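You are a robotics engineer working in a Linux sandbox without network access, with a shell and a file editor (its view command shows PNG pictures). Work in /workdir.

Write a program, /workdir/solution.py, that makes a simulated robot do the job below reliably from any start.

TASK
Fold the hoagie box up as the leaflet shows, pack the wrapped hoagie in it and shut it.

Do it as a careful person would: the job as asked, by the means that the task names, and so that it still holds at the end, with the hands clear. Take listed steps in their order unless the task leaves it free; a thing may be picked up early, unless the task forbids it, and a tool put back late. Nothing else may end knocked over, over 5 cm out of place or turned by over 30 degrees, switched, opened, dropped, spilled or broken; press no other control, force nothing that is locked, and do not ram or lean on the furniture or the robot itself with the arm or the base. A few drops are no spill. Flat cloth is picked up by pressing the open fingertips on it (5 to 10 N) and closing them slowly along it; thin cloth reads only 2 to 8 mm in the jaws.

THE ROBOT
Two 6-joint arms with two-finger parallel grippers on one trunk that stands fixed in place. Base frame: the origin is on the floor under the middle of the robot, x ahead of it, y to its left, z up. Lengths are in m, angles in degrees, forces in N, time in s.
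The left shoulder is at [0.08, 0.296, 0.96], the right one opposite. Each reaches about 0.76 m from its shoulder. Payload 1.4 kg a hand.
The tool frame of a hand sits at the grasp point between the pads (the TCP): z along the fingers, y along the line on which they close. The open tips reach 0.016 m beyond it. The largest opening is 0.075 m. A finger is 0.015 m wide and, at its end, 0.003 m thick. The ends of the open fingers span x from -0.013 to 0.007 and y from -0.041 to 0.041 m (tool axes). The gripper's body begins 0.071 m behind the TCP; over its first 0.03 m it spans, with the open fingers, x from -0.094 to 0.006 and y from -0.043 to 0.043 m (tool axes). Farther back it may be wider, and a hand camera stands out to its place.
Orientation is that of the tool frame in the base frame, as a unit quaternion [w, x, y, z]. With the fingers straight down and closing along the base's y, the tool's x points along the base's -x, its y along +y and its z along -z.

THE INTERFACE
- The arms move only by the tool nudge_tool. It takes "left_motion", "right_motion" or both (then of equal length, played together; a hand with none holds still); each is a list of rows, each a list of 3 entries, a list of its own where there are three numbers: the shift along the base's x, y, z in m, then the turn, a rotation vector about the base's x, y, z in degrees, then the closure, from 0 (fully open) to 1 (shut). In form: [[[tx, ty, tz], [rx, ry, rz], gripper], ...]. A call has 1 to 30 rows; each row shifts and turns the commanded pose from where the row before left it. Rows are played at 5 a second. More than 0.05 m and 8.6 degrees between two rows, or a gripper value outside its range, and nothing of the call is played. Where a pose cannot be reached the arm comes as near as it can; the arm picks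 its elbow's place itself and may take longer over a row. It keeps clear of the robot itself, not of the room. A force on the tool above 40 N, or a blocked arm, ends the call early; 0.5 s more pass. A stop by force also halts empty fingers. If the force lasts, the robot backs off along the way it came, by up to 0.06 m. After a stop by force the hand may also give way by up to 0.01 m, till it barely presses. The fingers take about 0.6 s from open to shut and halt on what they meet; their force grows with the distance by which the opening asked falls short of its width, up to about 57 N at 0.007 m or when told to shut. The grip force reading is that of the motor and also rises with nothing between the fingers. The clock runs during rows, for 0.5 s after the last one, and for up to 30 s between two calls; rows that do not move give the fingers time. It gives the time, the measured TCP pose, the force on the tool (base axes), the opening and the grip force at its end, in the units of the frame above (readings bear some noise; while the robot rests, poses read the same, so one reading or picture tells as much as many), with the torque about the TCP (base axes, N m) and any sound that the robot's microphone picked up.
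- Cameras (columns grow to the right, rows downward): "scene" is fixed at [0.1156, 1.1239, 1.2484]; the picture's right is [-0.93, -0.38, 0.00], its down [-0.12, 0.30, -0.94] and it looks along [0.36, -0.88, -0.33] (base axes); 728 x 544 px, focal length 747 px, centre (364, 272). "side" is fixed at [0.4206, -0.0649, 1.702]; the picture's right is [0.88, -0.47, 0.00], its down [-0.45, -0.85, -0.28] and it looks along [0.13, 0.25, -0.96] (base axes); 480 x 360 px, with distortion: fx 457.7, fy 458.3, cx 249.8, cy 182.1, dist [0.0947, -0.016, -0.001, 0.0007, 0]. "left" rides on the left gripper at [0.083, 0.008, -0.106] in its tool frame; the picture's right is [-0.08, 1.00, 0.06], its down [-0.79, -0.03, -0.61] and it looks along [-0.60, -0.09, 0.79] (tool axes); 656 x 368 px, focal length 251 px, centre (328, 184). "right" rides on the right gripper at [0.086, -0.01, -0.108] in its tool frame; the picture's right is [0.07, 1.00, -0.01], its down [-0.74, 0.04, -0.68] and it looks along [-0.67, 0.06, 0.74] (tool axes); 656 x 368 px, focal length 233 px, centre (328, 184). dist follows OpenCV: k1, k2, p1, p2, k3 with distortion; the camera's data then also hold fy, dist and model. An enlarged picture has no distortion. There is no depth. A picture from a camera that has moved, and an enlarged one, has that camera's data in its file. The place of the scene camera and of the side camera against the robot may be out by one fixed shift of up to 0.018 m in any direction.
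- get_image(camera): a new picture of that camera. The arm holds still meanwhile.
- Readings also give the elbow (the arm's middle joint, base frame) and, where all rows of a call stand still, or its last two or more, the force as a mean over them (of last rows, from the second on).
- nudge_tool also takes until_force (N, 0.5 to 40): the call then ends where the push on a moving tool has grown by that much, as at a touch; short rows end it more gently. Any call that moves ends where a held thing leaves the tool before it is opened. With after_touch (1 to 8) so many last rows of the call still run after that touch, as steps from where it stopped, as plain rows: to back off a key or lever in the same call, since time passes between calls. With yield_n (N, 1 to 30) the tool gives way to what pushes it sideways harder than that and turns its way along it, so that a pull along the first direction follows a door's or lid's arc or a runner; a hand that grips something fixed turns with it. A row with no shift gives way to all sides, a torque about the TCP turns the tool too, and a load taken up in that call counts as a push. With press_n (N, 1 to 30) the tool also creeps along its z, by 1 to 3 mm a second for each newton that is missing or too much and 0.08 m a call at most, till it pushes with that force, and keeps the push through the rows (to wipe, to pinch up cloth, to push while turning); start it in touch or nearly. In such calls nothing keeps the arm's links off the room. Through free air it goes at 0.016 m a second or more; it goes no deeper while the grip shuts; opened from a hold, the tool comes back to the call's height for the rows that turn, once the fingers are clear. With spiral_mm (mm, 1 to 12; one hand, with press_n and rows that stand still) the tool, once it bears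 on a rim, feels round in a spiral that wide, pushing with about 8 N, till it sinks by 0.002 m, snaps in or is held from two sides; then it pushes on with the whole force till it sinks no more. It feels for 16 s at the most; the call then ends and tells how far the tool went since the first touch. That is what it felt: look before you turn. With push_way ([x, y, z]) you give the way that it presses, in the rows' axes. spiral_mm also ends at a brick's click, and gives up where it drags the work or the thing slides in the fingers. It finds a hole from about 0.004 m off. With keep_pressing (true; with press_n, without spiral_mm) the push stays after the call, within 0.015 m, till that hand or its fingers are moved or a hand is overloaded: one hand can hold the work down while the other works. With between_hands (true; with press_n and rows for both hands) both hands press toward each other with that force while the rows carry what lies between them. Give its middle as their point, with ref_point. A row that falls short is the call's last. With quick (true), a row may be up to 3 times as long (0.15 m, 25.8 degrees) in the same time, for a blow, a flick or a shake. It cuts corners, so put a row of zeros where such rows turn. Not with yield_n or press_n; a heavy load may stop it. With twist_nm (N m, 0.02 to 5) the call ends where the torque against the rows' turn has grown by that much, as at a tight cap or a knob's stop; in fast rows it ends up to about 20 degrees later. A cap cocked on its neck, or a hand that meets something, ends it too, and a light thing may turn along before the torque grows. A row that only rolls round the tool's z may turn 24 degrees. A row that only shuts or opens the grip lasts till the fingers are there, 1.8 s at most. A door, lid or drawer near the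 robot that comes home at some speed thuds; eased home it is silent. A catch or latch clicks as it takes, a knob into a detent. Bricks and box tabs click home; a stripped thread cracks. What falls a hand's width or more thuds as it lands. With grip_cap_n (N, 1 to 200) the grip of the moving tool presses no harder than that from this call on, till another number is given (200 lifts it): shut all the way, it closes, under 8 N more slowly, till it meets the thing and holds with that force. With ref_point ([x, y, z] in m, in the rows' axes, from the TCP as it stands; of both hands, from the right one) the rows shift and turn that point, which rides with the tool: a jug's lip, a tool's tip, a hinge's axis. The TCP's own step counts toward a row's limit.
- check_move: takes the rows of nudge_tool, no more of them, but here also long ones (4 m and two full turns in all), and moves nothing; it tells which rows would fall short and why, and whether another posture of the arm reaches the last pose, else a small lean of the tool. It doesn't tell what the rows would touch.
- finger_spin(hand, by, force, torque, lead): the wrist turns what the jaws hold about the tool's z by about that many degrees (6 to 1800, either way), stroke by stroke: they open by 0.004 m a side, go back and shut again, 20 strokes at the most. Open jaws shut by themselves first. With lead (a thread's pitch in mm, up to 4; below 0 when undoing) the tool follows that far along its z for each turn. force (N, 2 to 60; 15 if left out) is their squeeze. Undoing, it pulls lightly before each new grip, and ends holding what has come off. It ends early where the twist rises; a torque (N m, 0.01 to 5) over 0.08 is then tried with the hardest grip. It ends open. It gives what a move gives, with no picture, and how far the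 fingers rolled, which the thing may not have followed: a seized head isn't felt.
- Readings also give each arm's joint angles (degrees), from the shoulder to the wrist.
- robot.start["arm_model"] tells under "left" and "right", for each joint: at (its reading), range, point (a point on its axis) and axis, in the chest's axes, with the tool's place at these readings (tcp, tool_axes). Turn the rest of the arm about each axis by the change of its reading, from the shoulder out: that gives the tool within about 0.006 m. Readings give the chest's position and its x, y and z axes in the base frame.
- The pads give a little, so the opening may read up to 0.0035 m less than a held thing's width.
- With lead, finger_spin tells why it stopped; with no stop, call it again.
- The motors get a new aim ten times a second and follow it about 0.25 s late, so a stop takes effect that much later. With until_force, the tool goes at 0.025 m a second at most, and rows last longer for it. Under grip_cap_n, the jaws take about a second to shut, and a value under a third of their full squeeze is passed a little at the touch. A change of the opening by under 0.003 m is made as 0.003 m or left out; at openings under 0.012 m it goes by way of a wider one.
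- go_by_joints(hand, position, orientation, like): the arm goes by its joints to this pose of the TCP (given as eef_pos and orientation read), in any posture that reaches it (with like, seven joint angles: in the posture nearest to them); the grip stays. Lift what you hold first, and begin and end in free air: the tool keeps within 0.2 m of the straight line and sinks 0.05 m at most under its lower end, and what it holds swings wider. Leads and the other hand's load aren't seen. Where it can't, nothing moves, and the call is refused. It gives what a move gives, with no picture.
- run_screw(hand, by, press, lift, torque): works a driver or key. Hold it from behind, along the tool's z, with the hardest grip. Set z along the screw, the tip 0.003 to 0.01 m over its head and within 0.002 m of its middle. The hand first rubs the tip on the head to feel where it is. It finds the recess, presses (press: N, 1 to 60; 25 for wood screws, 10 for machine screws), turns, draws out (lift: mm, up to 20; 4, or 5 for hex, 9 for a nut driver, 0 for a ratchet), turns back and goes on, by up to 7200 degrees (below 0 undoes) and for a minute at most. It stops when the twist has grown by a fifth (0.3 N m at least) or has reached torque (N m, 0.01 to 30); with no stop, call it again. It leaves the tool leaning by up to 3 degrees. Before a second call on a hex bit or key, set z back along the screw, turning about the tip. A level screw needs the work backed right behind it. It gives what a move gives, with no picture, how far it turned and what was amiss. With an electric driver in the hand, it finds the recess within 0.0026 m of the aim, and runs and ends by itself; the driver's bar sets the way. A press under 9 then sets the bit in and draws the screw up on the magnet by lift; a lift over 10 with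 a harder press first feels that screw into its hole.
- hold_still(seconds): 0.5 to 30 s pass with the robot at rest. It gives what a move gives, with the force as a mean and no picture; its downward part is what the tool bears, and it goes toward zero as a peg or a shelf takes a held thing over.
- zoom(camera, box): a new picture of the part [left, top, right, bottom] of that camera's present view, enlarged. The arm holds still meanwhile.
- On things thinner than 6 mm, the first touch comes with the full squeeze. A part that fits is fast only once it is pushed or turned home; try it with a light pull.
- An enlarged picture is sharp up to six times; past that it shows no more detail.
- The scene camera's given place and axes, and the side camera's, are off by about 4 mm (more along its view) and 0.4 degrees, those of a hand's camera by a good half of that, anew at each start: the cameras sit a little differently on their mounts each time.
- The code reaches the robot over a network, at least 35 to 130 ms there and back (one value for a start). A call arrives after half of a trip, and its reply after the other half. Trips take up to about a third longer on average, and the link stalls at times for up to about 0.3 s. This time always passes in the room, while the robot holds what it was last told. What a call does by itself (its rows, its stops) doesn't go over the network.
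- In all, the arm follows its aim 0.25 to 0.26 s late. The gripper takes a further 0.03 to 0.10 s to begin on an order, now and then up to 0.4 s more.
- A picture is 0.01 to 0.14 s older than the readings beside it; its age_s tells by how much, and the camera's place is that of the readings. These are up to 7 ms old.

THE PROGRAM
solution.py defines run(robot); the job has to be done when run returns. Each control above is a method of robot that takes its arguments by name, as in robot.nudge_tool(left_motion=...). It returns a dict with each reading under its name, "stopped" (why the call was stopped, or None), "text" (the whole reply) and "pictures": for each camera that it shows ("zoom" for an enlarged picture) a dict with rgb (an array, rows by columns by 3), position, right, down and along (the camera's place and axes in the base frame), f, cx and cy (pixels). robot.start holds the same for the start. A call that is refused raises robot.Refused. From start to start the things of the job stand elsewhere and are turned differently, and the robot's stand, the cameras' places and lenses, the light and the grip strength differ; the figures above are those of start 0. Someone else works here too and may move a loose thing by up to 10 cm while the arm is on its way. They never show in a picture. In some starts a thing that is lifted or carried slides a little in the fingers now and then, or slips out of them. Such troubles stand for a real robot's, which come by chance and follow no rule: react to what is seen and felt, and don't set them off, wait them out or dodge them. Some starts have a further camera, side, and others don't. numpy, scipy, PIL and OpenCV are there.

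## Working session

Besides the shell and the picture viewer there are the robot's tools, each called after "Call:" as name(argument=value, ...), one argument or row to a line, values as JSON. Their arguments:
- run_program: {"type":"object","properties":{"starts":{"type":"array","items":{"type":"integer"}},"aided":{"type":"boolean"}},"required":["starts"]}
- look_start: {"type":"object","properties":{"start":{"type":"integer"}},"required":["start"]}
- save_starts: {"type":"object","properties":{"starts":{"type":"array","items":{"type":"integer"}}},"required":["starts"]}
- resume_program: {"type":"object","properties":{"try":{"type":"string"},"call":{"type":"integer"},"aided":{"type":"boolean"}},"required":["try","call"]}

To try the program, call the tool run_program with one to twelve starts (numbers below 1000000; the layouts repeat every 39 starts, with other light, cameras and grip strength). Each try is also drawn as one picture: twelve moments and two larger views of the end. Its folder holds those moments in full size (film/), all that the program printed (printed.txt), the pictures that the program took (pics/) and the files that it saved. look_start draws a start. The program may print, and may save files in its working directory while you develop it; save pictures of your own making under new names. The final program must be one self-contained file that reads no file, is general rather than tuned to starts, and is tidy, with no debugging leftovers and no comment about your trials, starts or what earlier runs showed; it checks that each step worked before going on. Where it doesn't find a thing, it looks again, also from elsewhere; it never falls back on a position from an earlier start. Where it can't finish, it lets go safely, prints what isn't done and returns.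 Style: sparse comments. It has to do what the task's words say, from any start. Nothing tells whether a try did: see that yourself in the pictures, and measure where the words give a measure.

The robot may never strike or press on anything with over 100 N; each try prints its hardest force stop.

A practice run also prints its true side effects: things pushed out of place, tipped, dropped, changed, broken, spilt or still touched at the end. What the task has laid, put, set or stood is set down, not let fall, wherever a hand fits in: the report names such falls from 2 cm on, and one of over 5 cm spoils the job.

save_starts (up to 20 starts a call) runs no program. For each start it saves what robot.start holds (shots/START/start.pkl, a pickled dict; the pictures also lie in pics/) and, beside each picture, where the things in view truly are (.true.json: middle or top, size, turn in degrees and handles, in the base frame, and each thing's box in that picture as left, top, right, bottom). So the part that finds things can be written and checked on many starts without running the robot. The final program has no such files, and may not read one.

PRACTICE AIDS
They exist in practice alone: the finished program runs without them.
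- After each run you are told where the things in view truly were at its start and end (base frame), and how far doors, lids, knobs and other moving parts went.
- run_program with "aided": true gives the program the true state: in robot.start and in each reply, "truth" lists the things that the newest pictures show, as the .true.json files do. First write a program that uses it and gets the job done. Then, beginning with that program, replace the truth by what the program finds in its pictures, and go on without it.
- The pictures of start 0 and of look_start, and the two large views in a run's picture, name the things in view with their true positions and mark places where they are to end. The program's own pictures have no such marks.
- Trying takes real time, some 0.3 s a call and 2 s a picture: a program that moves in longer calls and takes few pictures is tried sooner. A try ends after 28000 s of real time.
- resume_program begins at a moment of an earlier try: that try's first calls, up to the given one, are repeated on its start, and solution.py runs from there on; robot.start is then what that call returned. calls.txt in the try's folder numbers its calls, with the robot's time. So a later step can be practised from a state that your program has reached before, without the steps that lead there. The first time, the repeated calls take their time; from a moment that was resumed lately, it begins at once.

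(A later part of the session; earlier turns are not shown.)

Call:
run_program(
  starts=[234,236,238,242,244,246,252,257,263,264,269,272],
  aided=true,
)

```text
start 234: the program ran to its end; ended at 756 s after 555 calls; force stops 0; side effects: none; picture: runs/108_start234/film.png
truly, at the start (base frame, m): hoagie box middle [0.451, 0.101, 0.741], turned -75.0 degrees; wrapped hoagie middle [0.699, -0.092, 0.762], turned -18.0 degrees; hoagie box inside top [0.455, 0.102, 0.742], turned -75.0 degrees; hoagie box left front ear middle [0.338, 0.211, 0.741], turned to -0.0 degrees (shut 90.0, open 0.0); hoagie box left outer wall middle [0.414, 0.242, 0.741], turned to -0.0 degrees (shut 90.0, open 0.0); hoagie box left wall top middle [0.405, 0.275, 0.741], turned to 0.0 degrees (shut 90.0, open 0.0); hoagie box front wall middle [0.371, 0.08, 0.741], turned to -0.0 degrees (shut 90.0, open 0.0); hoagie box left inner wall middle [0.397, 0.307, 0.741], turned to 0.0 degrees (shut 90.0, open 0.0); hoagie box left back ear middle [0.496, 0.252, 0.741], turned to 0.0 degrees (shut 90.0, open 0.0); hoagie box back wall middle [0.531, 0.122, 0.741], turned to -0.0 degrees (shut 90.0, open 0.0); hoagie box left lid wing middle [0.578, 0.265, 0.741], turned to 0.0 degrees (shut 90.0, open 0.0); hoagie box right front ear middle [0.406, -0.051, 0.741], turned to -0.0 degrees (shut 90.0, open 0.0); hoagie box lid middle [0.61, 0.142, 0.741], turned to -0.0 degrees (shut 90.0, open 0.0); hoagie box right outer wall middle [0.488, -0.041, 0.741], turned to 0.0 degrees (shut 90.0, open 0.0); hoagie box right back ear middle [0.564, -0.01, 0.741], turned to 0.0 degrees (shut 90.0, open 0.0); hoagie box right wall top middle [0.496, -0.074, 0.741], turned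 to 0.0 degrees (shut 90.0, open 0.0)
truly, at the end (base frame, m): hoagie box middle [0.397, 0.011, 0.741], turned -85.0 degrees; wrapped hoagie middle [0.394, 0.018, 0.765], turned 93.0 degrees; hoagie box inside top [0.401, 0.011, 0.742], turned -85.0 degrees; hoagie box right wall top middle [0.406, -0.102, 0.803], turned to 80.4 degrees (shut 90.0, open 0.0); hoagie box left wall top middle [0.387, 0.123, 0.803], turned to 80.5 degrees (shut 90.0, open 0.0); hoagie box right outer wall middle [0.406, -0.105, 0.772], turned to 89.6 degrees (shut 90.0, open 0.0); hoagie box right front ear middle [0.376, -0.104, 0.77], turned to 89.5 degrees (shut 90.0, open 0.0); hoagie box left outer wall middle [0.387, 0.126, 0.772], turned to 89.6 degrees (shut 90.0, open 0.0); hoagie box left front ear middle [0.357, 0.12, 0.77], turned to 89.5 degrees (shut 90.0, open 0.0); hoagie box right inner wall middle [0.406, -0.098, 0.773], turned to 98.8 degrees (shut 90.0, open 0.0); hoagie box right lid wing middle [0.406, -0.092, 0.777], turned to 94.7 degrees (shut 90.0, open 0.0); hoagie box left inner wall middle [0.387, 0.119, 0.773], turned to 98.7 degrees (shut 90.0, open 0.0); hoagie box left lid wing middle [0.389, 0.113, 0.777], turned to 95.2 degrees (shut 90.0, open 0.0); hoagie box right back ear middle [0.435, -0.099, 0.77], turned to 89.5 degrees (shut 90.0, open 0.0); hoagie box lid middle [0.397, 0.011, 0.8], turned to 91.5 degrees (shut 90.0, open 0.0); hoagie box front wall middle [0.344, 0.006, 0.771], turned to 89.3 degrees (shut 90.0, open 0.0)
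truly, parts that move: hoagie box left front ear turns from 90 (shut) to 0 (open) degrees: -0 at the start, -0 to 147.6 on the way, 89.5 at the end; hoagie box left outer wall turns from 90 (shut) to 0 (open) degrees: -0 at the start, -8.4 to 90.2 on the way, 89.6 at the end; hoagie box left wall top turns from 90 (shut) to 0 (open) degrees: 0 at the start, -1.3 to 97.9 on the way, 80.5 at the end; hoagie box front wall turns from 90 (shut) to 0 (open) degrees: -0 at the start, -6.7 to 107.3 on the way, 89.3 at the end; hoagie box left inner wall turns from 90 (shut) to 0 (open) degrees: 0 at the start, 0 to 108.6 on the way, 98.7 at the end; hoagie box left back ear turns from 90 (shut) to 0 (open) degrees: 0 at the start, -77 to 143.9 on the way, 89.5 at the end; hoagie box back wall turns from 90 (shut) to 0 (open) degrees: -0 at the start, -0.5 to 160.6 on the way, 91.1 at the end; hoagie box left lid wing turns from 90 (shut) to 0 (open) degrees: 0 at the start, -12.8 to 164.5 on the way, 95.2 at the end

start 236: the program ran to its end; ended at 718 s after 544 calls; force stops 0; side effects: none; picture: runs/108_start236/film.png
truly, at the start (base frame, m): hoagie box middle [0.476, 0.092, 0.746], turned -89.0 degrees; wrapped hoagie middle [0.637, -0.142, 0.767], turned 20.0 degrees; hoagie box inside top [0.48, 0.092, 0.747], turned -89.0 degrees; hoagie box front wall middle [0.393, 0.091, 0.746], turned to -0.0 degrees (shut 90.0, open 0.0); hoagie box left front ear middle [0.393, 0.227, 0.746], turned to -0.0 degrees (shut 90.0, open 0.0); hoagie box left outer wall middle [0.475, 0.239, 0.746], turned to -0.0 degrees (shut 90.0, open 0.0); hoagie box right front ear middle [0.396, -0.044, 0.746], turned to -0.0 degrees (shut 90.0, open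 0.0); hoagie box left wall top middle [0.474, 0.272, 0.746], turned to 0.0 degrees (shut 90.0, open 0.0); hoagie box left inner wall middle [0.474, 0.306, 0.746], turned to 0.0 degrees (shut 90.0, open 0.0); hoagie box right outer wall middle [0.478, -0.054, 0.746], turned to 0.0 degrees (shut 90.0, open 0.0); hoagie box back wall middle [0.559, 0.093, 0.746], turned to -0.0 degrees (shut 90.0, open 0.0); hoagie box left back ear middle [0.556, 0.228, 0.746], turned to 0.0 degrees (shut 90.0, open 0.0); hoagie box right wall top middle [0.478, -0.088, 0.746], turned to 0.0 degrees (shut 90.0, open 0.0); hoagie box right inner wall middle [0.478, -0.121, 0.746], turned to 0.0 degrees (shut 90.0, open 0.0); hoagie box right back ear middle [0.559, -0.043, 0.746], turned to 0.0 degrees (shut 90.0, open 0.0); hoagie box lid middle [0.641, 0.094, 0.746], turned to -0.0 degrees (shut 90.0, open 0.0)
truly, at the end (base frame, m): hoagie box middle [0.376, 0.003, 0.746], turned -87.0 degrees; wrapped hoagie middle [0.374, 0.007, 0.77], turned 92.0 degrees; hoagie box inside top [0.38, 0.003, 0.747], turned -87.0 degrees; hoagie box left wall top middle [0.371, 0.116, 0.807], turned to 80.6 degrees (shut 90.0, open 0.0); hoagie box right wall top middle [0.382, -0.109, 0.807], turned to 80.2 degrees (shut 90.0, open 0.0); hoagie box left outer wall middle [0.37, 0.119, 0.776], turned to 89.6 degrees (shut 90.0, open 0.0); hoagie box right outer wall middle [0.382, -0.113, 0.776], turned to 89.6 degrees (shut 90.0, open 0.0); hoagie box right front ear middle [0.352, -0.111, 0.775], turned to 89.5 degrees (shut 90.0, open 0.0); hoagie box left front ear middle [0.341, 0.114, 0.775], turned to 89.5 degrees (shut 90.0, open 0.0); hoagie box left inner wall middle [0.371, 0.112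, 0.778], turned to 98.7 degrees (shut 90.0, open 0.0); hoagie box right inner wall middle [0.382, -0.106, 0.778], turned to 99.0 degrees (shut 90.0, open 0.0); hoagie box right lid wing middle [0.383, -0.099, 0.782], turned to 95.7 degrees (shut 90.0, open 0.0); hoagie box left lid wing middle [0.373, 0.104, 0.782], turned to 98.7 degrees (shut 90.0, open 0.0); hoagie box left back ear middle [0.399, 0.117, 0.774], turned to 89.5 degrees (shut 90.0, open 0.0); hoagie box right back ear middle [0.411, -0.108, 0.774], turned to 89.5 degrees (shut 90.0, open 0.0); hoagie box lid middle [0.377, 0.003, 0.804], turned to 91.5 degrees (shut 90.0, open 0.0)
truly, parts that move: hoagie box front wall turns from 90 (shut) to 0 (open) degrees: -0 at the start, -7.2 to 108.1 on the way, 89.3 at the end; hoagie box left front ear turns from 90 (shut) to 0 (open) degrees: -0 at the start, -0 to 148.4 on the way, 89.5 at the end; hoagie box left outer wall turns from 90 (shut) to 0 (open) degrees: -0 at the start, -5.4 to 90.3 on the way, 89.6 at the end; hoagie box right front ear turns from 90 (shut) to 0 (open) degrees: -0 at the start, -0 to 152.4 on the way, 89.5 at the end; hoagie box left wall top turns from 90 (shut) to 0 (open) degrees: 0 at the start, -5.3 to 98 on the way, 80.6 at the end; hoagie box left inner wall turns from 90 (shut) to 0 (open) degrees: 0 at the start, -3.5 to 108.9 on the way, 98.7 at the end; hoagie box right outer wall turns from 90 (shut) to 0 (open) degrees: 0 at the start, -3.2 to 90 on the way, 89.6 at the end; hoagie box back wall turns from 90 (shut) to 0 (open) degrees: -0 at the start, -0.5 to 160.6 on the way, 91.1 at the end

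start 238: the program ran to its end; ended at 762 s after 559 calls; force stops 0; side effects: none; picture: runs/108_start238/film.png
truly, at the start (base frame, m): hoagie box middle [0.457, 0.195, 0.747], turned -52.0 degrees; wrapped hoagie middle [0.648, -0.074, 0.768], turned -18.0 degrees; hoagie box inside top [0.46, 0.198, 0.749], turned -52.0 degrees; hoagie box left front ear middle [0.309, 0.251, 0.747], turned to -0.0 degrees (shut 90.0, open 0.0); hoagie box left outer wall middle [0.366, 0.31, 0.747], turned to -0.0 degrees (shut 90.0, open 0.0); hoagie box left wall top middle [0.345, 0.337, 0.747], turned to 0.0 degrees (shut 90.0, open 0.0); hoagie box left inner wall middle [0.325, 0.363, 0.747], turned to 0.0 degrees (shut 90.0, open 0.0); hoagie box front wall middle [0.392, 0.144, 0.747], turned to -0.0 degrees (shut 90.0, open 0.0); hoagie box left back ear middle [0.437, 0.352, 0.747], turned to 0.0 degrees (shut 90.0, open 0.0); hoagie box back wall middle [0.522, 0.247, 0.747], turned to -0.0 degrees (shut 90.0, open 0.0); hoagie box left lid wing middle [0.507, 0.397, 0.747], turned to 0.0 degrees (shut 90.0, open 0.0); hoagie box right front ear middle [0.477, 0.038, 0.747], turned to -0.0 degrees (shut 90.0, open 0.0); hoagie box lid middle [0.586, 0.297, 0.747], turned to -0.0 degrees (shut 90.0, open 0.0); hoagie box right outer wall middle [0.548, 0.08, 0.747], turned to 0.0 degrees (shut 90.0, open 0.0); hoagie box right back ear middle [0.605, 0.14, 0.747], turned to 0.0 degrees (shut 90.0, open 0.0); hoagie box right wall top middle [0.569, 0.054, 0.747], turned to 0.0 degrees (shut 90.0, open 0.0)
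truly, at the end (base frame, m): hoagie box middle [0.397, 0.005, 0.747], turned -88.0 degrees; wrapped hoagie middle [0.395, 0.006, 0.771], turned 90.0 degrees; hoagie box inside top [0.401, 0.005, 0.749], turned -88.0 degrees; hoagie box right wall top middle [0.402, -0.107, 0.809], turned to 80.3 degrees (shut 90.0, open 0.0); hoagie box left wall top middle [0.393, 0.118, 0.809], turned to 80.8 degrees (shut 90.0, open 0.0); hoagie box right outer wall middle [0.402, -0.111, 0.778], turned to 89.6 degrees (shut 90.0, open 0.0); hoagie box right front ear middle [0.372, -0.109, 0.777], turned to 89.5 degrees (shut 90.0, open 0.0); hoagie box left outer wall middle [0.393, 0.121, 0.778], turned to 89.6 degrees (shut 90.0, open 0.0); hoagie box right inner wall middle [0.402, -0.104, 0.779], turned to 98.9 degrees (shut 90.0, open 0.0); hoagie box left front ear middle [0.363, 0.116, 0.777], turned to 89.5 degrees (shut 90.0, open 0.0); hoagie box right lid wing middle [0.403, -0.097, 0.784], turned to 96.1 degrees (shut 90.0, open 0.0); hoagie box left inner wall middle [0.393, 0.114, 0.779], turned to 98.5 degrees (shut 90.0, open 0.0); hoagie box left lid wing middle [0.394, 0.108, 0.784], turned to 95.3 degrees (shut 90.0, open 0.0); hoagie box right back ear middle [0.431, -0.106, 0.776], turned to 89.5 degrees (shut 90.0, open 0.0); hoagie box left back ear middle [0.422, 0.119, 0.776], turned to 89.5 degrees (shut 90.0, open 0.0); hoagie box lid middle [0.398, 0.005, 0.806], turned to 91.5 degrees (shut 90.0, open 0.0)
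truly, parts that move: hoagie box left front ear turns from 90 (shut) to 0 (open) degrees: -0 at the start, -0 to 145.9 on the way, 89.5 at the end; hoagie box left outer wall turns from 90 (shut) to 0 (open) degrees: -0 at the start, -4.6 to 90.4 on the way, 89.6 at the end; hoagie box left wall top turns from 90 (shut) to 0 (open) degrees: 0 at the start, -2.4 to 97.9 on the way, 80.8 at the end; hoagie box left inner wall turns from 90 (shut) to 0 (open) degrees: 0 at the start, 0 to 108 on the way, 98.5 at the end; hoagie box front wall turns from 90 (shut) to 0 (open) degrees: -0 at the start, -7.2 to 108.6 on the way, 89.3 at the end; hoagie box left back ear turns from 90 (shut) to 0 (open) degrees: 0 at the start, -76.5 to 147.1 on the way, 89.5 at the end; hoagie box back wall turns from 90 (shut) to 0 (open) degrees: -0 at the start, -0.3 to 160.5 on the way, 91.1 at the end; hoagie box left lid wing turns from 90 (shut) to 0 (open) degrees: 0 at the start, -12.7 to 164.6 on the way, 95.3 at the end

start 242: the program ran to its end; ended at 719 s after 564 calls; force stops 0; side effects: none; picture: runs/108_start242/film.png
truly, at the start (base frame, m): hoagie box middle [0.441, 0.307, 0.736], turned -125.0 degrees; wrapped hoagie middle [0.677, 0.005, 0.757], turned -2.0 degrees; hoagie box inside top [0.445, 0.304, 0.737], turned -125.0 degrees; hoagie box right front ear middle [0.297, 0.243, 0.736], turned to -0.0 degrees (shut 90.0, open 0.0); hoagie box front wall middle [0.374, 0.355, 0.736], turned to -0.0 degrees (shut 90.0, open 0.0); hoagie box right outer wall middle [0.357, 0.187, 0.736], turned to -0.0 degrees (shut 90.0, open 0.0); hoagie box right wall top middle [0.337, 0.159, 0.736], turned to 0.0 degrees (shut 90.0, open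 0.0); hoagie box right inner wall middle [0.318, 0.132, 0.736], turned to 0.0 degrees (shut 90.0, open 0.0); hoagie box right back ear middle [0.43, 0.149, 0.736], turned to 0.0 degrees (shut 90.0, open 0.0); hoagie box left front ear middle [0.453, 0.464, 0.736], turned to -0.0 degrees (shut 90.0, open 0.0); hoagie box back wall middle [0.509, 0.259, 0.736], turned to -0.0 degrees (shut 90.0, open 0.0); hoagie box left outer wall middle [0.526, 0.426, 0.736], turned to -0.0 degrees (shut 90.0, open 0.0); hoagie box right lid wing middle [0.503, 0.108, 0.736], turned to 0.0 degrees (shut 90.0, open 0.0); hoagie box left wall top middle [0.545, 0.454, 0.736], turned to 0.0 degrees (shut 90.0, open 0.0); hoagie box lid middle [0.576, 0.212, 0.736], turned to -0.0 degrees (shut 90.0, open 0.0); hoagie box left back ear middle [0.586, 0.37, 0.736], turned to 0.0 degrees (shut 90.0, open 0.0)
truly, at the end (base frame, m): hoagie box middle [0.388, 0.016, 0.736], turned -89.0 degrees; wrapped hoagie middle [0.392, 0.02, 0.76], turned 90.0 degrees; hoagie box inside top [0.392, 0.016, 0.737], turned -89.0 degrees; hoagie box right wall top middle [0.391, -0.097, 0.798], turned to 80.6 degrees (shut 90.0, open 0.0); hoagie box left wall top middle [0.385, 0.129, 0.797], turned to 82.0 degrees (shut 90.0, open 0.0); hoagie box right outer wall middle [0.391, -0.1, 0.767], turned to 89.6 degrees (shut 90.0, open 0.0); hoagie box right front ear middle [0.361, -0.097, 0.765], turned to 89.5 degrees (shut 90.0, open 0.0); hoagie box left outer wall middle [0.385, 0.132, 0.767], turned to 89.6 degrees (shut 90.0, open 0.0); hoagie box right inner wall middle [0.391, -0.093, 0.768], turned to 98.6 degrees (shut 90.0, open 0.0); hoagie box left front ear middle [0.355, 0.128, 0.765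], turned to 89.5 degrees (shut 90.0, open 0.0); hoagie box right lid wing middle [0.392, -0.086, 0.772], turned to 96.1 degrees (shut 90.0, open 0.0); hoagie box left inner wall middle [0.385, 0.125, 0.768], turned to 97.2 degrees (shut 90.0, open 0.0); hoagie box left lid wing middle [0.387, 0.117, 0.773], turned to 97.9 degrees (shut 90.0, open 0.0); hoagie box right back ear middle [0.42, -0.096, 0.765], turned to 89.5 degrees (shut 90.0, open 0.0); hoagie box left back ear middle [0.414, 0.129, 0.765], turned to 89.5 degrees (shut 90.0, open 0.0); hoagie box lid middle [0.388, 0.016, 0.795], turned to 91.5 degrees (shut 90.0, open 0.0)
truly, parts that move: hoagie box right front ear turns from 90 (shut) to 0 (open) degrees: -0 at the start, -0 to 147.2 on the way, 89.5 at the end; hoagie box front wall turns from 90 (shut) to 0 (open) degrees: -0 at the start, -7.3 to 106.9 on the way, 89.3 at the end; hoagie box right outer wall turns from 90 (shut) to 0 (open) degrees: -0 at the start, -3.2 to 90 on the way, 89.6 at the end; hoagie box right wall top turns from 90 (shut) to 0 (open) degrees: 0 at the start, -2.1 to 96.5 on the way, 80.6 at the end; hoagie box right inner wall turns from 90 (shut) to 0 (open) degrees: 0 at the start, 0 to 109.2 on the way, 98.6 at the end; hoagie box right back ear turns from 90 (shut) to 0 (open) degrees: 0 at the start, -70 to 148 on the way, 89.5 at the end; hoagie box left front ear turns from 90 (shut) to 0 (open) degrees: -0 at the start, -0 to 148.7 on the way, 89.5 at the end; hoagie box back wall turns from 90 (shut) to 0 (open) degrees: -0 at the start, -0.4 to 158.5 on the way, 91.1 at the end

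start 244: the program ran to its end; ended at 729 s after 565 calls; force stops 0; side effects: none; picture: runs/108_start244/film.png
truly, at the start (base frame, m): hoagie box middle [0.439, 0.093, 0.732], turned -92.0 degrees; wrapped hoagie middle [0.616, -0.139, 0.753], turned -10.0 degrees; hoagie box inside top [0.443, 0.093, 0.733], turned -92.0 degrees; hoagie box left front ear middle [0.362, 0.231, 0.732], turned to -0.0 degrees (shut 90.0, open 0.0); hoagie box left outer wall middle [0.444, 0.239, 0.732], turned to -0.0 degrees (shut 90.0, open 0.0); hoagie box front wall middle [0.357, 0.096, 0.732], turned to -0.0 degrees (shut 90.0, open 0.0); hoagie box left wall top middle [0.445, 0.273, 0.732], turned to 0.0 degrees (shut 90.0, open 0.0); hoagie box left inner wall middle [0.446, 0.307, 0.732], turned to 0.0 degrees (shut 90.0, open 0.0); hoagie box left back ear middle [0.525, 0.226, 0.732], turned to 0.0 degrees (shut 90.0, open 0.0); hoagie box back wall middle [0.522, 0.09, 0.732], turned to -0.0 degrees (shut 90.0, open 0.0); hoagie box right front ear middle [0.353, -0.04, 0.732], turned to -0.0 degrees (shut 90.0, open 0.0); hoagie box left lid wing middle [0.608, 0.214, 0.732], turned to 0.0 degrees (shut 90.0, open 0.0); hoagie box right outer wall middle [0.435, -0.053, 0.732], turned to 0.0 degrees (shut 90.0, open 0.0); hoagie box lid middle [0.604, 0.088, 0.732], turned to -0.0 degrees (shut 90.0, open 0.0); hoagie box right back ear middle [0.516, -0.045, 0.732], turned to 0.0 degrees (shut 90.0, open 0.0); hoagie box right wall top middle [0.433, -0.087, 0.732], turned to 0.0 degrees (shut 90.0, open 0.0)
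truly, at the end (base frame, m): hoagie box middle [0.395, 0.0, 0.732], turned -90.0 degrees; wrapped hoagie middle [0.396, 0.003, 0.756], turned 89.0 degrees; hoagie box inside top [0.399, 0.0, 0.733], turned -90.0 degrees; hoagie box right wall top middle [0.395, -0.112, 0.793], turned to 81.3 degrees (shut 90.0, open 0.0); hoagie box left wall top middle [0.394, 0.113, 0.793], turned to 79.4 degrees (shut 90.0, open 0.0); hoagie box right outer wall middle [0.395, -0.116, 0.762], turned to 89.6 degrees (shut 90.0, open 0.0); hoagie box right front ear middle [0.365, -0.112, 0.761], turned to 89.5 degrees (shut 90.0, open 0.0); hoagie box right inner wall middle [0.395, -0.108, 0.764], turned to 98.0 degrees (shut 90.0, open 0.0); hoagie box right lid wing middle [0.396, -0.102, 0.768], turned to 94.8 degrees (shut 90.0, open 0.0); hoagie box left front ear middle [0.365, 0.113, 0.761], turned to 89.5 degrees (shut 90.0, open 0.0); hoagie box left outer wall middle [0.394, 0.116, 0.762], turned to 89.6 degrees (shut 90.0, open 0.0); hoagie box right back ear middle [0.424, -0.112, 0.76], turned to 89.5 degrees (shut 90.0, open 0.0); hoagie box left inner wall middle [0.394, 0.109, 0.764], turned to 99.8 degrees (shut 90.0, open 0.0); hoagie box left lid wing middle [0.396, 0.103, 0.768], turned to 94.4 degrees (shut 90.0, open 0.0); hoagie box left back ear middle [0.423, 0.113, 0.76], turned to 89.5 degrees (shut 90.0, open 0.0); hoagie box lid middle [0.395, 0.0, 0.79], turned to 91.4 degrees (shut 90.0, open 0.0)
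truly, parts that move: hoagie box left front ear turns from 90 (shut) to 0 (open) degrees: -0 at the start, -0 to 148.4 on the way, 89.5 at the end; hoagie box left outer wall turns from 90 (shut) to 0 (open) degrees: -0 at the start, -5.7 to 90.1 on the way, 89.6 at the end; hoagie box front wall turns from 90 (shut) to 0 (open) degrees: -0 at the start, -7.7 to 108.2 on the way, 89.2 at the end; hoagie box left wall top turns from 90 (shut) to 0 (open) degrees: 0 at the start, -1.1 to 91.1 on the way, 79.4 at the end; hoagie box left inner wall turns from 90 (shut) to 0 (open) degrees: 0 at the start, 0 to 107.2 on the way, 99.8 at the end; hoagie box left back ear turns from 90 (shut) to 0 (open) degrees: 0 at the start, -76.4 to 142 on the way, 89.5 at the end; hoagie box back wall turns from 90 (shut) to 0 (open) degrees: -0 at the start, -0.4 to 160.6 on the way, 91.2 at the end; hoagie box right front ear turns from 90 (shut) to 0 (open) degrees: -0 at the start, -0 to 149.4 on the way, 89.5 at the end

start 246: the program ran to its end; ended at 760 s after 564 calls; force stops 0; side effects: none; picture: runs/108_start246/film.png
truly, at the start (base frame, m): hoagie box middle [0.344, 0.046, 0.736], turned -77.0 degrees; wrapped hoagie middle [0.515, -0.209, 0.757], turned 11.0 degrees; hoagie box inside top [0.348, 0.047, 0.738], turned -77.0 degrees; hoagie box left outer wall middle [0.311, 0.189, 0.736], turned to -0.0 degrees (shut 90.0, open 0.0); hoagie box left front ear middle [0.234, 0.16, 0.736], turned to -0.0 degrees (shut 90.0, open 0.0); hoagie box front wall middle [0.263, 0.028, 0.736], turned to -0.0 degrees (shut 90.0, open 0.0); hoagie box left wall top middle [0.304, 0.222, 0.736], turned to 0.0 degrees (shut 90.0, open 0.0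); hoagie box left back ear middle [0.393, 0.197, 0.736], turned to 0.0 degrees (shut 90.0, open 0.0); hoagie box back wall middle [0.425, 0.065, 0.736], turned to -0.0 degrees (shut 90.0, open 0.0); hoagie box left inner wall middle [0.296, 0.255, 0.736], turned to 0.0 degrees (shut 90.0, open 0.0); hoagie box left lid wing middle [0.476, 0.207, 0.736], turned to 0.0 degrees (shut 90.0, open 0.0); hoagie box lid middle [0.504, 0.083, 0.736], turned to -0.0 degrees (shut 90.0, open 0.0); hoagie box right front ear middle [0.294, -0.104, 0.736], turned to -0.0 degrees (shut 90.0, open 0.0); hoagie box right outer wall middle [0.376, -0.096, 0.736], turned to 0.0 degrees (shut 90.0, open 0.0); hoagie box right back ear middle [0.454, -0.067, 0.736], turned to 0.0 degrees (shut 90.0, open 0.0); hoagie box right wall top middle [0.384, -0.129, 0.736], turned to 0.0 degrees (shut 90.0, open 0.0)
truly, at the end (base frame, m): hoagie box middle [0.384, 0.003, 0.736], turned -87.0 degrees; wrapped hoagie middle [0.381, 0.005, 0.76], turned 92.0 degrees; hoagie box inside top [0.388, 0.003, 0.738], turned -87.0 degrees; hoagie box right wall top middle [0.389, -0.11, 0.798], turned to 80.5 degrees (shut 90.0, open 0.0); hoagie box left wall top middle [0.378, 0.115, 0.798], turned to 80.2 degrees (shut 90.0, open 0.0); hoagie box right outer wall middle [0.389, -0.113, 0.767], turned to 89.6 degrees (shut 90.0, open 0.0); hoagie box right front ear middle [0.359, -0.111, 0.766], turned to 89.5 degrees (shut 90.0, open 0.0); hoagie box right inner wall middle [0.389, -0.106, 0.768], turned to 98.7 degrees (shut 90.0, open 0.0); hoagie box left outer wall middle [0.378, 0.119, 0.767], turned to 89.6 degrees (shut 90.0, open 0.0); hoagie box right lid wing middle [0.39, -0.099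, 0.773], turned to 96.6 degrees (shut 90.0, open 0.0); hoagie box left front ear middle [0.348, 0.114, 0.766], turned to 89.5 degrees (shut 90.0, open 0.0); hoagie box left inner wall middle [0.378, 0.112, 0.768], turned to 99.0 degrees (shut 90.0, open 0.0); hoagie box left lid wing middle [0.38, 0.103, 0.773], turned to 100.1 degrees (shut 90.0, open 0.0); hoagie box right back ear middle [0.418, -0.108, 0.765], turned to 89.5 degrees (shut 90.0, open 0.0); hoagie box left back ear middle [0.407, 0.117, 0.765], turned to 89.5 degrees (shut 90.0, open 0.0); hoagie box lid middle [0.384, 0.003, 0.795], turned to 91.5 degrees (shut 90.0, open 0.0)
truly, parts that move: hoagie box left outer wall turns from 90 (shut) to 0 (open) degrees: -0 at the start, -5.4 to 90.1 on the way, 89.6 at the end; hoagie box left front ear turns from 90 (shut) to 0 (open) degrees: -0 at the start, -0 to 150.1 on the way, 89.5 at the end; hoagie box front wall turns from 90 (shut) to 0 (open) degrees: -0 at the start, -6.2 to 107.4 on the way, 89.3 at the end; hoagie box left wall top turns from 90 (shut) to 0 (open) degrees: 0 at the start, -1.3 to 85.8 on the way, 80.2 at the end; hoagie box left back ear turns from 90 (shut) to 0 (open) degrees: 0 at the start, -77 to 140 on the way, 89.5 at the end; hoagie box back wall turns from 90 (shut) to 0 (open) degrees: -0 at the start, -0.5 to 160.6 on the way, 91.1 at the end; hoagie box left inner wall turns from 90 (shut) to 0 (open) degrees: 0 at the start, 0 to 109.8 on the way, 99 at the end; hoagie box left lid wing turns from 90 (shut) to 0 (open) degrees: 0 at the start, -12.7 to 169.1 on the way, 100.1 at the end

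start 252: the program ran to its end; ended at 728 s after 536 calls; force stops 0; side effects: none; picture: runs/108_start252/film.png
truly, at the start (base frame, m): hoagie box middle [0.434, 0.173, 0.748], turned -81.0 degrees; wrapped hoagie middle [0.689, -0.021, 0.769], turned 2.0 degrees; hoagie box inside top [0.438, 0.174, 0.749], turned -81.0 degrees; hoagie box front wall middle [0.353, 0.16, 0.748], turned to -0.0 degrees (shut 90.0, open 0.0); hoagie box right front ear middle [0.375, 0.027, 0.748], turned to -0.0 degrees (shut 90.0, open 0.0); hoagie box left front ear middle [0.333, 0.294, 0.748], turned to -0.0 degrees (shut 90.0, open 0.0); hoagie box left outer wall middle [0.411, 0.318, 0.748], turned to 0.0 degrees (shut 90.0, open 0.0); hoagie box left wall top middle [0.406, 0.351, 0.748], turned to 0.0 degrees (shut 90.0, open 0.0); hoagie box right wall top middle [0.463, -0.005, 0.748], turned to 0.0 degrees (shut 90.0, open 0.0); hoagie box right inner wall middle [0.468, -0.038, 0.748], turned to 0.0 degrees (shut 90.0, open 0.0); hoagie box right outer wall middle [0.457, 0.029, 0.748], turned to 0.0 degrees (shut 90.0, open 0.0); hoagie box left inner wall middle [0.401, 0.384, 0.748], turned to 0.0 degrees (shut 90.0, open 0.0); hoagie box back wall middle [0.517, 0.186, 0.748], turned to -0.0 degrees (shut 90.0, open 0.0); hoagie box left back ear middle [0.494, 0.32, 0.748], turned to 0.0 degrees (shut 90.0, open 0.0); hoagie box right back ear middle [0.536, 0.052, 0.748], turned to 0.0 degrees (shut 90.0, open 0.0); hoagie box lid middle [0.597, 0.199, 0.748], turned to -0.0 degrees (shut 90.0, open 0.0)
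truly, at the end (base frame, m): hoagie box middle [0.43, -0.019, 0.748], turned -89.0 degrees; wrapped hoagie middle [0.43, -0.017, 0.772], turned 87.0 degrees; hoagie box inside top [0.434, -0.019, 0.749], turned -89.0 degrees; hoagie box right wall top middle [0.431, -0.132, 0.809], turned to 80.9 degrees (shut 90.0, open 0.0); hoagie box left wall top middle [0.428, 0.094, 0.81], turned to 80.2 degrees (shut 90.0, open 0.0); hoagie box right outer wall middle [0.431, -0.135, 0.779], turned to 89.6 degrees (shut 90.0, open 0.0); hoagie box right front ear middle [0.401, -0.132, 0.777], turned to 89.5 degrees (shut 90.0, open 0.0); hoagie box left outer wall middle [0.428, 0.097, 0.779], turned to 89.6 degrees (shut 90.0, open 0.0); hoagie box right inner wall middle [0.431, -0.128, 0.78], turned to 98.4 degrees (shut 90.0, open 0.0); hoagie box right lid wing middle [0.432, -0.122, 0.784], turned to 93.6 degrees (shut 90.0, open 0.0); hoagie box left inner wall middle [0.428, 0.09, 0.78], turned to 99.0 degrees (shut 90.0, open 0.0); hoagie box left lid wing middle [0.43, 0.082, 0.785], turned to 98.9 degrees (shut 90.0, open 0.0); hoagie box right back ear middle [0.46, -0.131, 0.777], turned to 89.5 degrees (shut 90.0, open 0.0); hoagie box left back ear middle [0.457, 0.094, 0.777], turned to 89.5 degrees (shut 90.0, open 0.0); hoagie box lid middle [0.43, -0.019, 0.807], turned to 91.5 degrees (shut 90.0, open 0.0); hoagie box front wall middle [0.377, -0.02, 0.778], turned to 89.3 degrees (shut 90.0, open 0.0)
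truly, parts that move: hoagie box front wall turns from 90 (shut) to 0 (open) degrees: -0 at the start, -6.5 to 108.1 on the way, 89.3 at the end; hoagie box right front ear turns from 90 (shut) to 0 (open) degrees: -0 at the start, -0 to 144.1 on the way, 89.5 at the end; hoagie box left front ear turns from 90 (shut) to 0 (open) degrees: -0 at the start, -0 to 146.1 on the way, 89.5 at the end; hoagie box left outer wall turns from 90 (shut) to 0 (open) degrees: 0 at the start, -8.5 to 90.3 on the way, 89.6 at the end; hoagie box left wall top turns from 90 (shut) to 0 (open) degrees: 0 at the start, -0.1 to 86.5 on the way, 80.2 at the end; hoagie box right wall top turns from 90 (shut) to 0 (open) degrees: 0 at the start, -2.5 to 83.5 on the way, 80.9 at the end; hoagie box right inner wall turns from 90 (shut) to 0 (open) degrees: 0 at the start, 0 to 107.3 on the way, 98.4 at the end; hoagie box right outer wall turns from 90 (shut) to 0 (open) degrees: 0 at the start, -3.7 to 90 on the way, 89.6 at the end

start 257: the program ran to its end; ended at 709 s after 547 calls; force stops 0; side effects: none; picture: runs/108_start257/film.png
truly, at the start (base frame, m): hoagie box middle [0.388, 0.136, 0.747], turned -71.0 degrees; wrapped hoagie middle [0.651, -0.11, 0.768], turned -40.0 degrees; hoagie box inside top [0.392, 0.137, 0.748], turned -71.0 degrees; hoagie box front wall middle [0.31, 0.108, 0.747], turned to -0.0 degrees (shut 90.0, open 0.0); hoagie box left front ear middle [0.266, 0.237, 0.747], turned to -0.0 degrees (shut 90.0, open 0.0); hoagie box left outer wall middle [0.339, 0.274, 0.747], turned to -0.0 degrees (shut 90.0, open 0.0); hoagie box left wall top middle [0.328, 0.306, 0.747], turned to 0.0 degrees (shut 90.0, open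 0.0); hoagie box left inner wall middle [0.317, 0.337, 0.747], turned to 0.0 degrees (shut 90.0, open 0.0); hoagie box left back ear middle [0.42, 0.291, 0.747], turned to 0.0 degrees (shut 90.0, open 0.0); hoagie box back wall middle [0.466, 0.164, 0.747], turned to -0.0 degrees (shut 90.0, open 0.0); hoagie box right front ear middle [0.356, -0.019, 0.747], turned to -0.0 degrees (shut 90.0, open 0.0); hoagie box right outer wall middle [0.437, -0.002, 0.747], turned to -0.0 degrees (shut 90.0, open 0.0); hoagie box left lid wing middle [0.501, 0.31, 0.747], turned to 0.0 degrees (shut 90.0, open 0.0); hoagie box lid middle [0.543, 0.19, 0.747], turned to -0.0 degrees (shut 90.0, open 0.0); hoagie box right back ear middle [0.51, 0.035, 0.747], turned to 0.0 degrees (shut 90.0, open 0.0); hoagie box right wall top middle [0.448, -0.034, 0.747], turned to 0.0 degrees (shut 90.0, open 0.0)
truly, at the end (base frame, m): hoagie box middle [0.404, 0.014, 0.747], turned -88.0 degrees; wrapped hoagie middle [0.405, 0.017, 0.771], turned 89.0 degrees; hoagie box inside top [0.408, 0.014, 0.748], turned -88.0 degrees; hoagie box right wall top middle [0.408, -0.099, 0.809], turned to 80.4 degrees (shut 90.0, open 0.0); hoagie box left wall top middle [0.401, 0.127, 0.809], turned to 79.0 degrees (shut 90.0, open 0.0); hoagie box right outer wall middle [0.408, -0.102, 0.778], turned to 89.6 degrees (shut 90.0, open 0.0); hoagie box right front ear middle [0.378, -0.1, 0.776], turned to 89.5 degrees (shut 90.0, open 0.0); hoagie box left outer wall middle [0.401, 0.13, 0.778], turned to 89.6 degrees (shut 90.0, open 0.0); hoagie box right inner wall middle [0.408, -0.095, 0.779], turned to 98.9 degrees (shut 90.0, open 0.0); hoagie box left front ear middle [0.371, 0.125,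 0.776], turned to 89.5 degrees (shut 90.0, open 0.0); hoagie box right lid wing middle [0.409, -0.089, 0.783], turned to 94.8 degrees (shut 90.0, open 0.0); hoagie box left inner wall middle [0.401, 0.123, 0.779], turned to 100.2 degrees (shut 90.0, open 0.0); hoagie box left lid wing middle [0.402, 0.116, 0.783], turned to 94.8 degrees (shut 90.0, open 0.0); hoagie box right back ear middle [0.437, -0.098, 0.776], turned to 89.5 degrees (shut 90.0, open 0.0); hoagie box left back ear middle [0.43, 0.127, 0.776], turned to 89.5 degrees (shut 90.0, open 0.0); hoagie box lid middle [0.405, 0.014, 0.806], turned to 91.5 degrees (shut 90.0, open 0.0)
truly, parts that move: hoagie box front wall turns from 90 (shut) to 0 (open) degrees: -0 at the start, -7.4 to 107.9 on the way, 89.3 at the end; hoagie box left front ear turns from 90 (shut) to 0 (open) degrees: -0 at the start, -0 to 148 on the way, 89.5 at the end; hoagie box left outer wall turns from 90 (shut) to 0 (open) degrees: -0 at the start, -7.4 to 90.1 on the way, 89.6 at the end; hoagie box left wall top turns from 90 (shut) to 0 (open) degrees: 0 at the start, 0 to 85.3 on the way, 79 at the end; hoagie box left inner wall turns from 90 (shut) to 0 (open) degrees: 0 at the start, 0 to 110.3 on the way, 100.2 at the end; hoagie box left back ear turns from 90 (shut) to 0 (open) degrees: 0 at the start, -77.7 to 149.2 on the way, 89.5 at the end; hoagie box back wall turns from 90 (shut) to 0 (open) degrees: -0 at the start, -0.9 to 160.8 on the way, 91.2 at the end; hoagie box right front ear turns from 90 (shut) to 0 (open) degrees: -0 at the start, -0 to 144.5 on the way, 89.5 at the end

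start 263: the program ran to its end; ended at 733 s after 547 calls; force stops 0; side effects: none; picture: runs/108_start263/film.png
truly, at the start (base frame, m): hoagie box middle [0.303, 0.204, 0.745], turned -89.0 degrees; wrapped hoagie middle [0.553, -0.054, 0.766], turned 15.0 degrees; hoagie box inside top [0.307, 0.204, 0.746], turned -89.0 degrees; hoagie box left wall top middle [0.299, 0.384, 0.745], turned to 0.0 degrees (shut 90.0, open 0.0); hoagie box left outer wall middle [0.3, 0.35, 0.745], turned to -0.0 degrees (shut 90.0, open 0.0); hoagie box left back ear middle [0.382, 0.341, 0.745], turned to 0.0 degrees (shut 90.0, open 0.0); hoagie box left inner wall middle [0.299, 0.417, 0.745], turned to 0.0 degrees (shut 90.0, open 0.0); hoagie box left front ear middle [0.219, 0.337, 0.745], turned to -0.0 degrees (shut 90.0, open 0.0); hoagie box left lid wing middle [0.465, 0.334, 0.745], turned to 0.0 degrees (shut 90.0, open 0.0); hoagie box back wall middle [0.387, 0.206, 0.745], turned to -0.0 degrees (shut 90.0, open 0.0); hoagie box lid middle [0.468, 0.207, 0.745], turned to -0.0 degrees (shut 90.0, open 0.0); hoagie box front wall middle [0.221, 0.202, 0.745], turned to -0.0 degrees (shut 90.0, open 0.0); hoagie box tuck flap middle [0.546, 0.209, 0.745], turned to -0.0 degrees (shut 90.0, open 0.0); hoagie box right back ear middle [0.388, 0.07, 0.745], turned to 0.0 degrees (shut 90.0, open 0.0); hoagie box right outer wall middle [0.307, 0.057, 0.745], turned to 0.0 degrees (shut 90.0, open 0.0); hoagie box right lid wing middle [0.471, 0.081, 0.745], turned to 0.0 degrees (shut 90.0, open 0.0)
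truly, at the end (base frame, m): hoagie box middle [0.393, 0.009, 0.745], turned -84.0 degrees; wrapped hoagie middle [0.392, 0.011, 0.769], turned 93.0 degrees; hoagie box inside top [0.397, 0.009, 0.746], turned -84.0 degrees; hoagie box right wall top middle [0.405, -0.103, 0.807], turned to 80.0 degrees (shut 90.0, open 0.0); hoagie box left wall top middle [0.381, 0.121, 0.807], turned to 80.3 degrees (shut 90.0, open 0.0); hoagie box right outer wall middle [0.405, -0.106, 0.776], turned to 89.6 degrees (shut 90.0, open 0.0); hoagie box right front ear middle [0.375, -0.106, 0.774], turned to 89.5 degrees (shut 90.0, open 0.0); hoagie box left outer wall middle [0.381, 0.124, 0.776], turned to 89.6 degrees (shut 90.0, open 0.0); hoagie box left front ear middle [0.351, 0.118, 0.774], turned to 89.5 degrees (shut 90.0, open 0.0); hoagie box right inner wall middle [0.404, -0.099, 0.777], turned to 99.2 degrees (shut 90.0, open 0.0); hoagie box right lid wing middle [0.405, -0.093, 0.781], turned to 94.0 degrees (shut 90.0, open 0.0); hoagie box left inner wall middle [0.381, 0.117, 0.777], turned to 98.9 degrees (shut 90.0, open 0.0); hoagie box left lid wing middle [0.383, 0.111, 0.781], turned to 93.8 degrees (shut 90.0, open 0.0); hoagie box right back ear middle [0.433, -0.1, 0.774], turned to 89.5 degrees (shut 90.0, open 0.0); hoagie box left back ear middle [0.41, 0.124, 0.774], turned to 89.5 degrees (shut 90.0, open 0.0); hoagie box lid middle [0.393, 0.009, 0.804], turned to 91.5 degrees (shut 90.0, open 0.0)
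truly, parts that move: hoagie box left wall top turns from 90 (shut) to 0 (open) degrees: 0 at the start, -1.2 to 85.5 on the way, 80.3 at the end; hoagie box left outer wall turns from 90 (shut) to 0 (open) degrees: -0 at the start, -5.4 to 90.3 on the way, 89.6 at the end; hoagie box left back ear turns from 90 (shut) to 0 (open) degrees: 0 at the start, -77 to 145.7 on the way, 89.5 at the end; hoagie box left inner wall turns from 90 (shut) to 0 (open) degrees: 0 at the start, 0 to 109.7 on the way, 98.9 at the end; hoagie box left front ear turns from 90 (shut) to 0 (open) degrees: -0 at the start, -0 to 151.2 on the way, 89.5 at the end; hoagie box left lid wing turns from 90 (shut) to 0 (open) degrees: 0 at the start, -12.8 to 165.4 on the way, 93.8 at the end; hoagie box back wall turns from 90 (shut) to 0 (open) degrees: -0 at the start, -0.2 to 160.7 on the way, 91.1 at the end; hoagie box lid turns from 90 (shut) to 0 (open) degrees: -0 at the start, -30.7 to 91.5 on the way, 91.5 at the end

start 264: the program ran to its end; ended at 785 s after 576 calls; force stops 0; side effects: none; picture: runs/108_start264/film.png
truly, at the start (base frame, m): hoagie box middle [0.409, 0.04, 0.739], turned -99.0 degrees; wrapped hoagie middle [0.602, -0.192, 0.76], turned -12.0 degrees; hoagie box inside top [0.413, 0.04, 0.74], turned -99.0 degrees; hoagie box left front ear middle [0.35, 0.187, 0.739], turned to -0.0 degrees (shut 90.0, open 0.0); hoagie box front wall middle [0.327, 0.053, 0.739], turned to -0.0 degrees (shut 90.0, open 0.0); hoagie box left outer wall middle [0.432, 0.185, 0.739], turned to -0.0 degrees (shut 90.0, open 0.0); hoagie box left wall top middle [0.438, 0.218, 0.739], turned to 0.0 degrees (shut 90.0, open 0.0); hoagie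 box left inner wall middle [0.443, 0.251, 0.739], turned to 0.0 degrees (shut 90.0, open 0.0); hoagie box left back ear middle [0.511, 0.161, 0.739], turned to 0.0 degrees (shut 90.0, open 0.0); hoagie box back wall middle [0.491, 0.027, 0.739], turned to -0.0 degrees (shut 90.0, open 0.0); hoagie box right front ear middle [0.307, -0.081, 0.739], turned to -0.0 degrees (shut 90.0, open 0.0); hoagie box right outer wall middle [0.386, -0.104, 0.739], turned to 0.0 degrees (shut 90.0, open 0.0); hoagie box left lid wing middle [0.592, 0.139, 0.739], turned to 0.0 degrees (shut 90.0, open 0.0); hoagie box right wall top middle [0.38, -0.138, 0.739], turned to 0.0 degrees (shut 90.0, open 0.0); hoagie box lid middle [0.572, 0.014, 0.739], turned to -0.0 degrees (shut 90.0, open 0.0); hoagie box right back ear middle [0.468, -0.107, 0.739], turned to 0.0 degrees (shut 90.0, open 0.0)
truly, at the end (base frame, m): hoagie box middle [0.385, 0.002, 0.739], turned -84.0 degrees; wrapped hoagie middle [0.387, 0.007, 0.763], turned 94.0 degrees; hoagie box inside top [0.389, 0.002, 0.74], turned -84.0 degrees; hoagie box left wall top middle [0.373, 0.114, 0.8], turned to 80.4 degrees (shut 90.0, open 0.0); hoagie box right wall top middle [0.398, -0.11, 0.8], turned to 81.1 degrees (shut 90.0, open 0.0); hoagie box right outer wall middle [0.398, -0.113, 0.77], turned to 89.6 degrees (shut 90.0, open 0.0); hoagie box left outer wall middle [0.373, 0.117, 0.77], turned to 89.6 degrees (shut 90.0, open 0.0); hoagie box right front ear middle [0.368, -0.113, 0.768], turned to 89.5 degrees (shut 90.0, open 0.0); hoagie box left front ear middle [0.343, 0.111, 0.768], turned to 89.5 degrees (shut 90.0, open 0.0); hoagie box right inner wall middle [0.398, -0.106, 0.771], turned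 to 98.2 degrees (shut 90.0, open 0.0); hoagie box left inner wall middle [0.373, 0.11, 0.771], turned to 98.8 degrees (shut 90.0, open 0.0); hoagie box left lid wing middle [0.375, 0.104, 0.775], turned to 95.0 degrees (shut 90.0, open 0.0); hoagie box right lid wing middle [0.398, -0.1, 0.775], turned to 94.6 degrees (shut 90.0, open 0.0); hoagie box left back ear middle [0.402, 0.117, 0.767], turned to 89.5 degrees (shut 90.0, open 0.0); hoagie box right back ear middle [0.427, -0.107, 0.767], turned to 89.5 degrees (shut 90.0, open 0.0); hoagie box lid middle [0.386, 0.002, 0.797], turned to 91.5 degrees (shut 90.0, open 0.0)
truly, parts that move: hoagie box left front ear turns from 90 (shut) to 0 (open) degrees: -0 at the start, -0 to 145.4 on the way, 89.5 at the end; hoagie box front wall turns from 90 (shut) to 0 (open) degrees: -0 at the start, -7.6 to 108.8 on the way, 89.3 at the end; hoagie box left outer wall turns from 90 (shut) to 0 (open) degrees: -0 at the start, -5.6 to 90 on the way, 89.6 at the end; hoagie box left wall top turns from 90 (shut) to 0 (open) degrees: 0 at the start, -1.6 to 94.2 on the way, 80.4 at the end; hoagie box left inner wall turns from 90 (shut) to 0 (open) degrees: 0 at the start, 0 to 109.2 on the way, 98.8 at the end; hoagie box left back ear turns from 90 (shut) to 0 (open) degrees: 0 at the start, -76.4 to 142.5 on the way, 89.5 at the end; hoagie box back wall turns from 90 (shut) to 0 (open) degrees: -0 at the start, -0.4 to 160.4 on the way, 91.1 at the end; hoagie box right front ear turns from 90 (shut) to 0 (open) degrees: -0 at the start, -0 to 150.9 on the way, 89.5 at the end

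start 269: the program ran to its end; ended at 727 s after 586 calls; force stops 0; side effects: none; picture: runs/108_start269/film.png
truly, at the start (base frame, m): hoagie box middle [0.494, 0.232, 0.733], turned -87.0 degrees; wrapped hoagie middle [0.702, -0.079, 0.754], turned -12.0 degrees; hoagie box inside top [0.498, 0.232, 0.735], turned -87.0 degrees; hoagie box front wall middle [0.412, 0.227, 0.733], turned to -0.0 degrees (shut 90.0, open 0.0); hoagie box left front ear middle [0.405, 0.362, 0.733], turned to -0.0 degrees (shut 90.0, open 0.0); hoagie box right front ear middle [0.42, 0.092, 0.733], turned to -0.0 degrees (shut 90.0, open 0.0); hoagie box left outer wall middle [0.486, 0.378, 0.733], turned to -0.0 degrees (shut 90.0, open 0.0); hoagie box left wall top middle [0.484, 0.412, 0.733], turned to 0.0 degrees (shut 90.0, open 0.0); hoagie box left inner wall middle [0.483, 0.445, 0.733], turned to 0.0 degrees (shut 90.0, open 0.0); hoagie box right outer wall middle [0.502, 0.085, 0.733], turned to 0.0 degrees (shut 90.0, open 0.0); hoagie box back wall middle [0.577, 0.236, 0.733], turned to -0.0 degrees (shut 90.0, open 0.0); hoagie box right wall top middle [0.504, 0.051, 0.733], turned to 0.0 degrees (shut 90.0, open 0.0); hoagie box left back ear middle [0.568, 0.371, 0.733], turned to 0.0 degrees (shut 90.0, open 0.0); hoagie box right inner wall middle [0.506, 0.018, 0.733], turned to 0.0 degrees (shut 90.0, open 0.0); hoagie box right back ear middle [0.583, 0.101, 0.733], turned to 0.0 degrees (shut 90.0, open 0.0); hoagie box lid middle [0.658, 0.24, 0.733], turned to -0.0 degrees (shut 90.0, open 0.0)
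truly, at the end (base frame, m): hoagie box middle [0.434, 0.004, 0.733], turned -89.0 degrees; wrapped hoagie middle [0.432, 0.007, 0.757], turned 90.0 degrees; hoagie box inside top [0.438, 0.004, 0.735], turned -89.0 degrees; hoagie box left wall top middle [0.433, 0.117, 0.795], turned to 80.3 degrees (shut 90.0, open 0.0); hoagie box right wall top middle [0.435, -0.108, 0.795], turned to 80.5 degrees (shut 90.0, open 0.0); hoagie box left front ear middle [0.403, 0.117, 0.763], turned to 89.5 degrees (shut 90.0, open 0.0); hoagie box left outer wall middle [0.433, 0.12, 0.764], turned to 89.6 degrees (shut 90.0, open 0.0); hoagie box left inner wall middle [0.433, 0.113, 0.765], turned to 98.9 degrees (shut 90.0, open 0.0); hoagie box right outer wall middle [0.435, -0.112, 0.764], turned to 89.6 degrees (shut 90.0, open 0.0); hoagie box right front ear middle [0.406, -0.109, 0.763], turned to 89.5 degrees (shut 90.0, open 0.0); hoagie box left lid wing middle [0.434, 0.105, 0.77], turned to 98.9 degrees (shut 90.0, open 0.0); hoagie box right inner wall middle [0.435, -0.105, 0.765], turned to 98.7 degrees (shut 90.0, open 0.0); hoagie box right lid wing middle [0.436, -0.099, 0.77], turned to 93.9 degrees (shut 90.0, open 0.0); hoagie box left back ear middle [0.462, 0.117, 0.762], turned to 89.5 degrees (shut 90.0, open 0.0); hoagie box right back ear middle [0.464, -0.108, 0.762], turned to 89.5 degrees (shut 90.0, open 0.0); hoagie box lid middle [0.435, 0.004, 0.792], turned to 91.5 degrees (shut 90.0, open 0.0)
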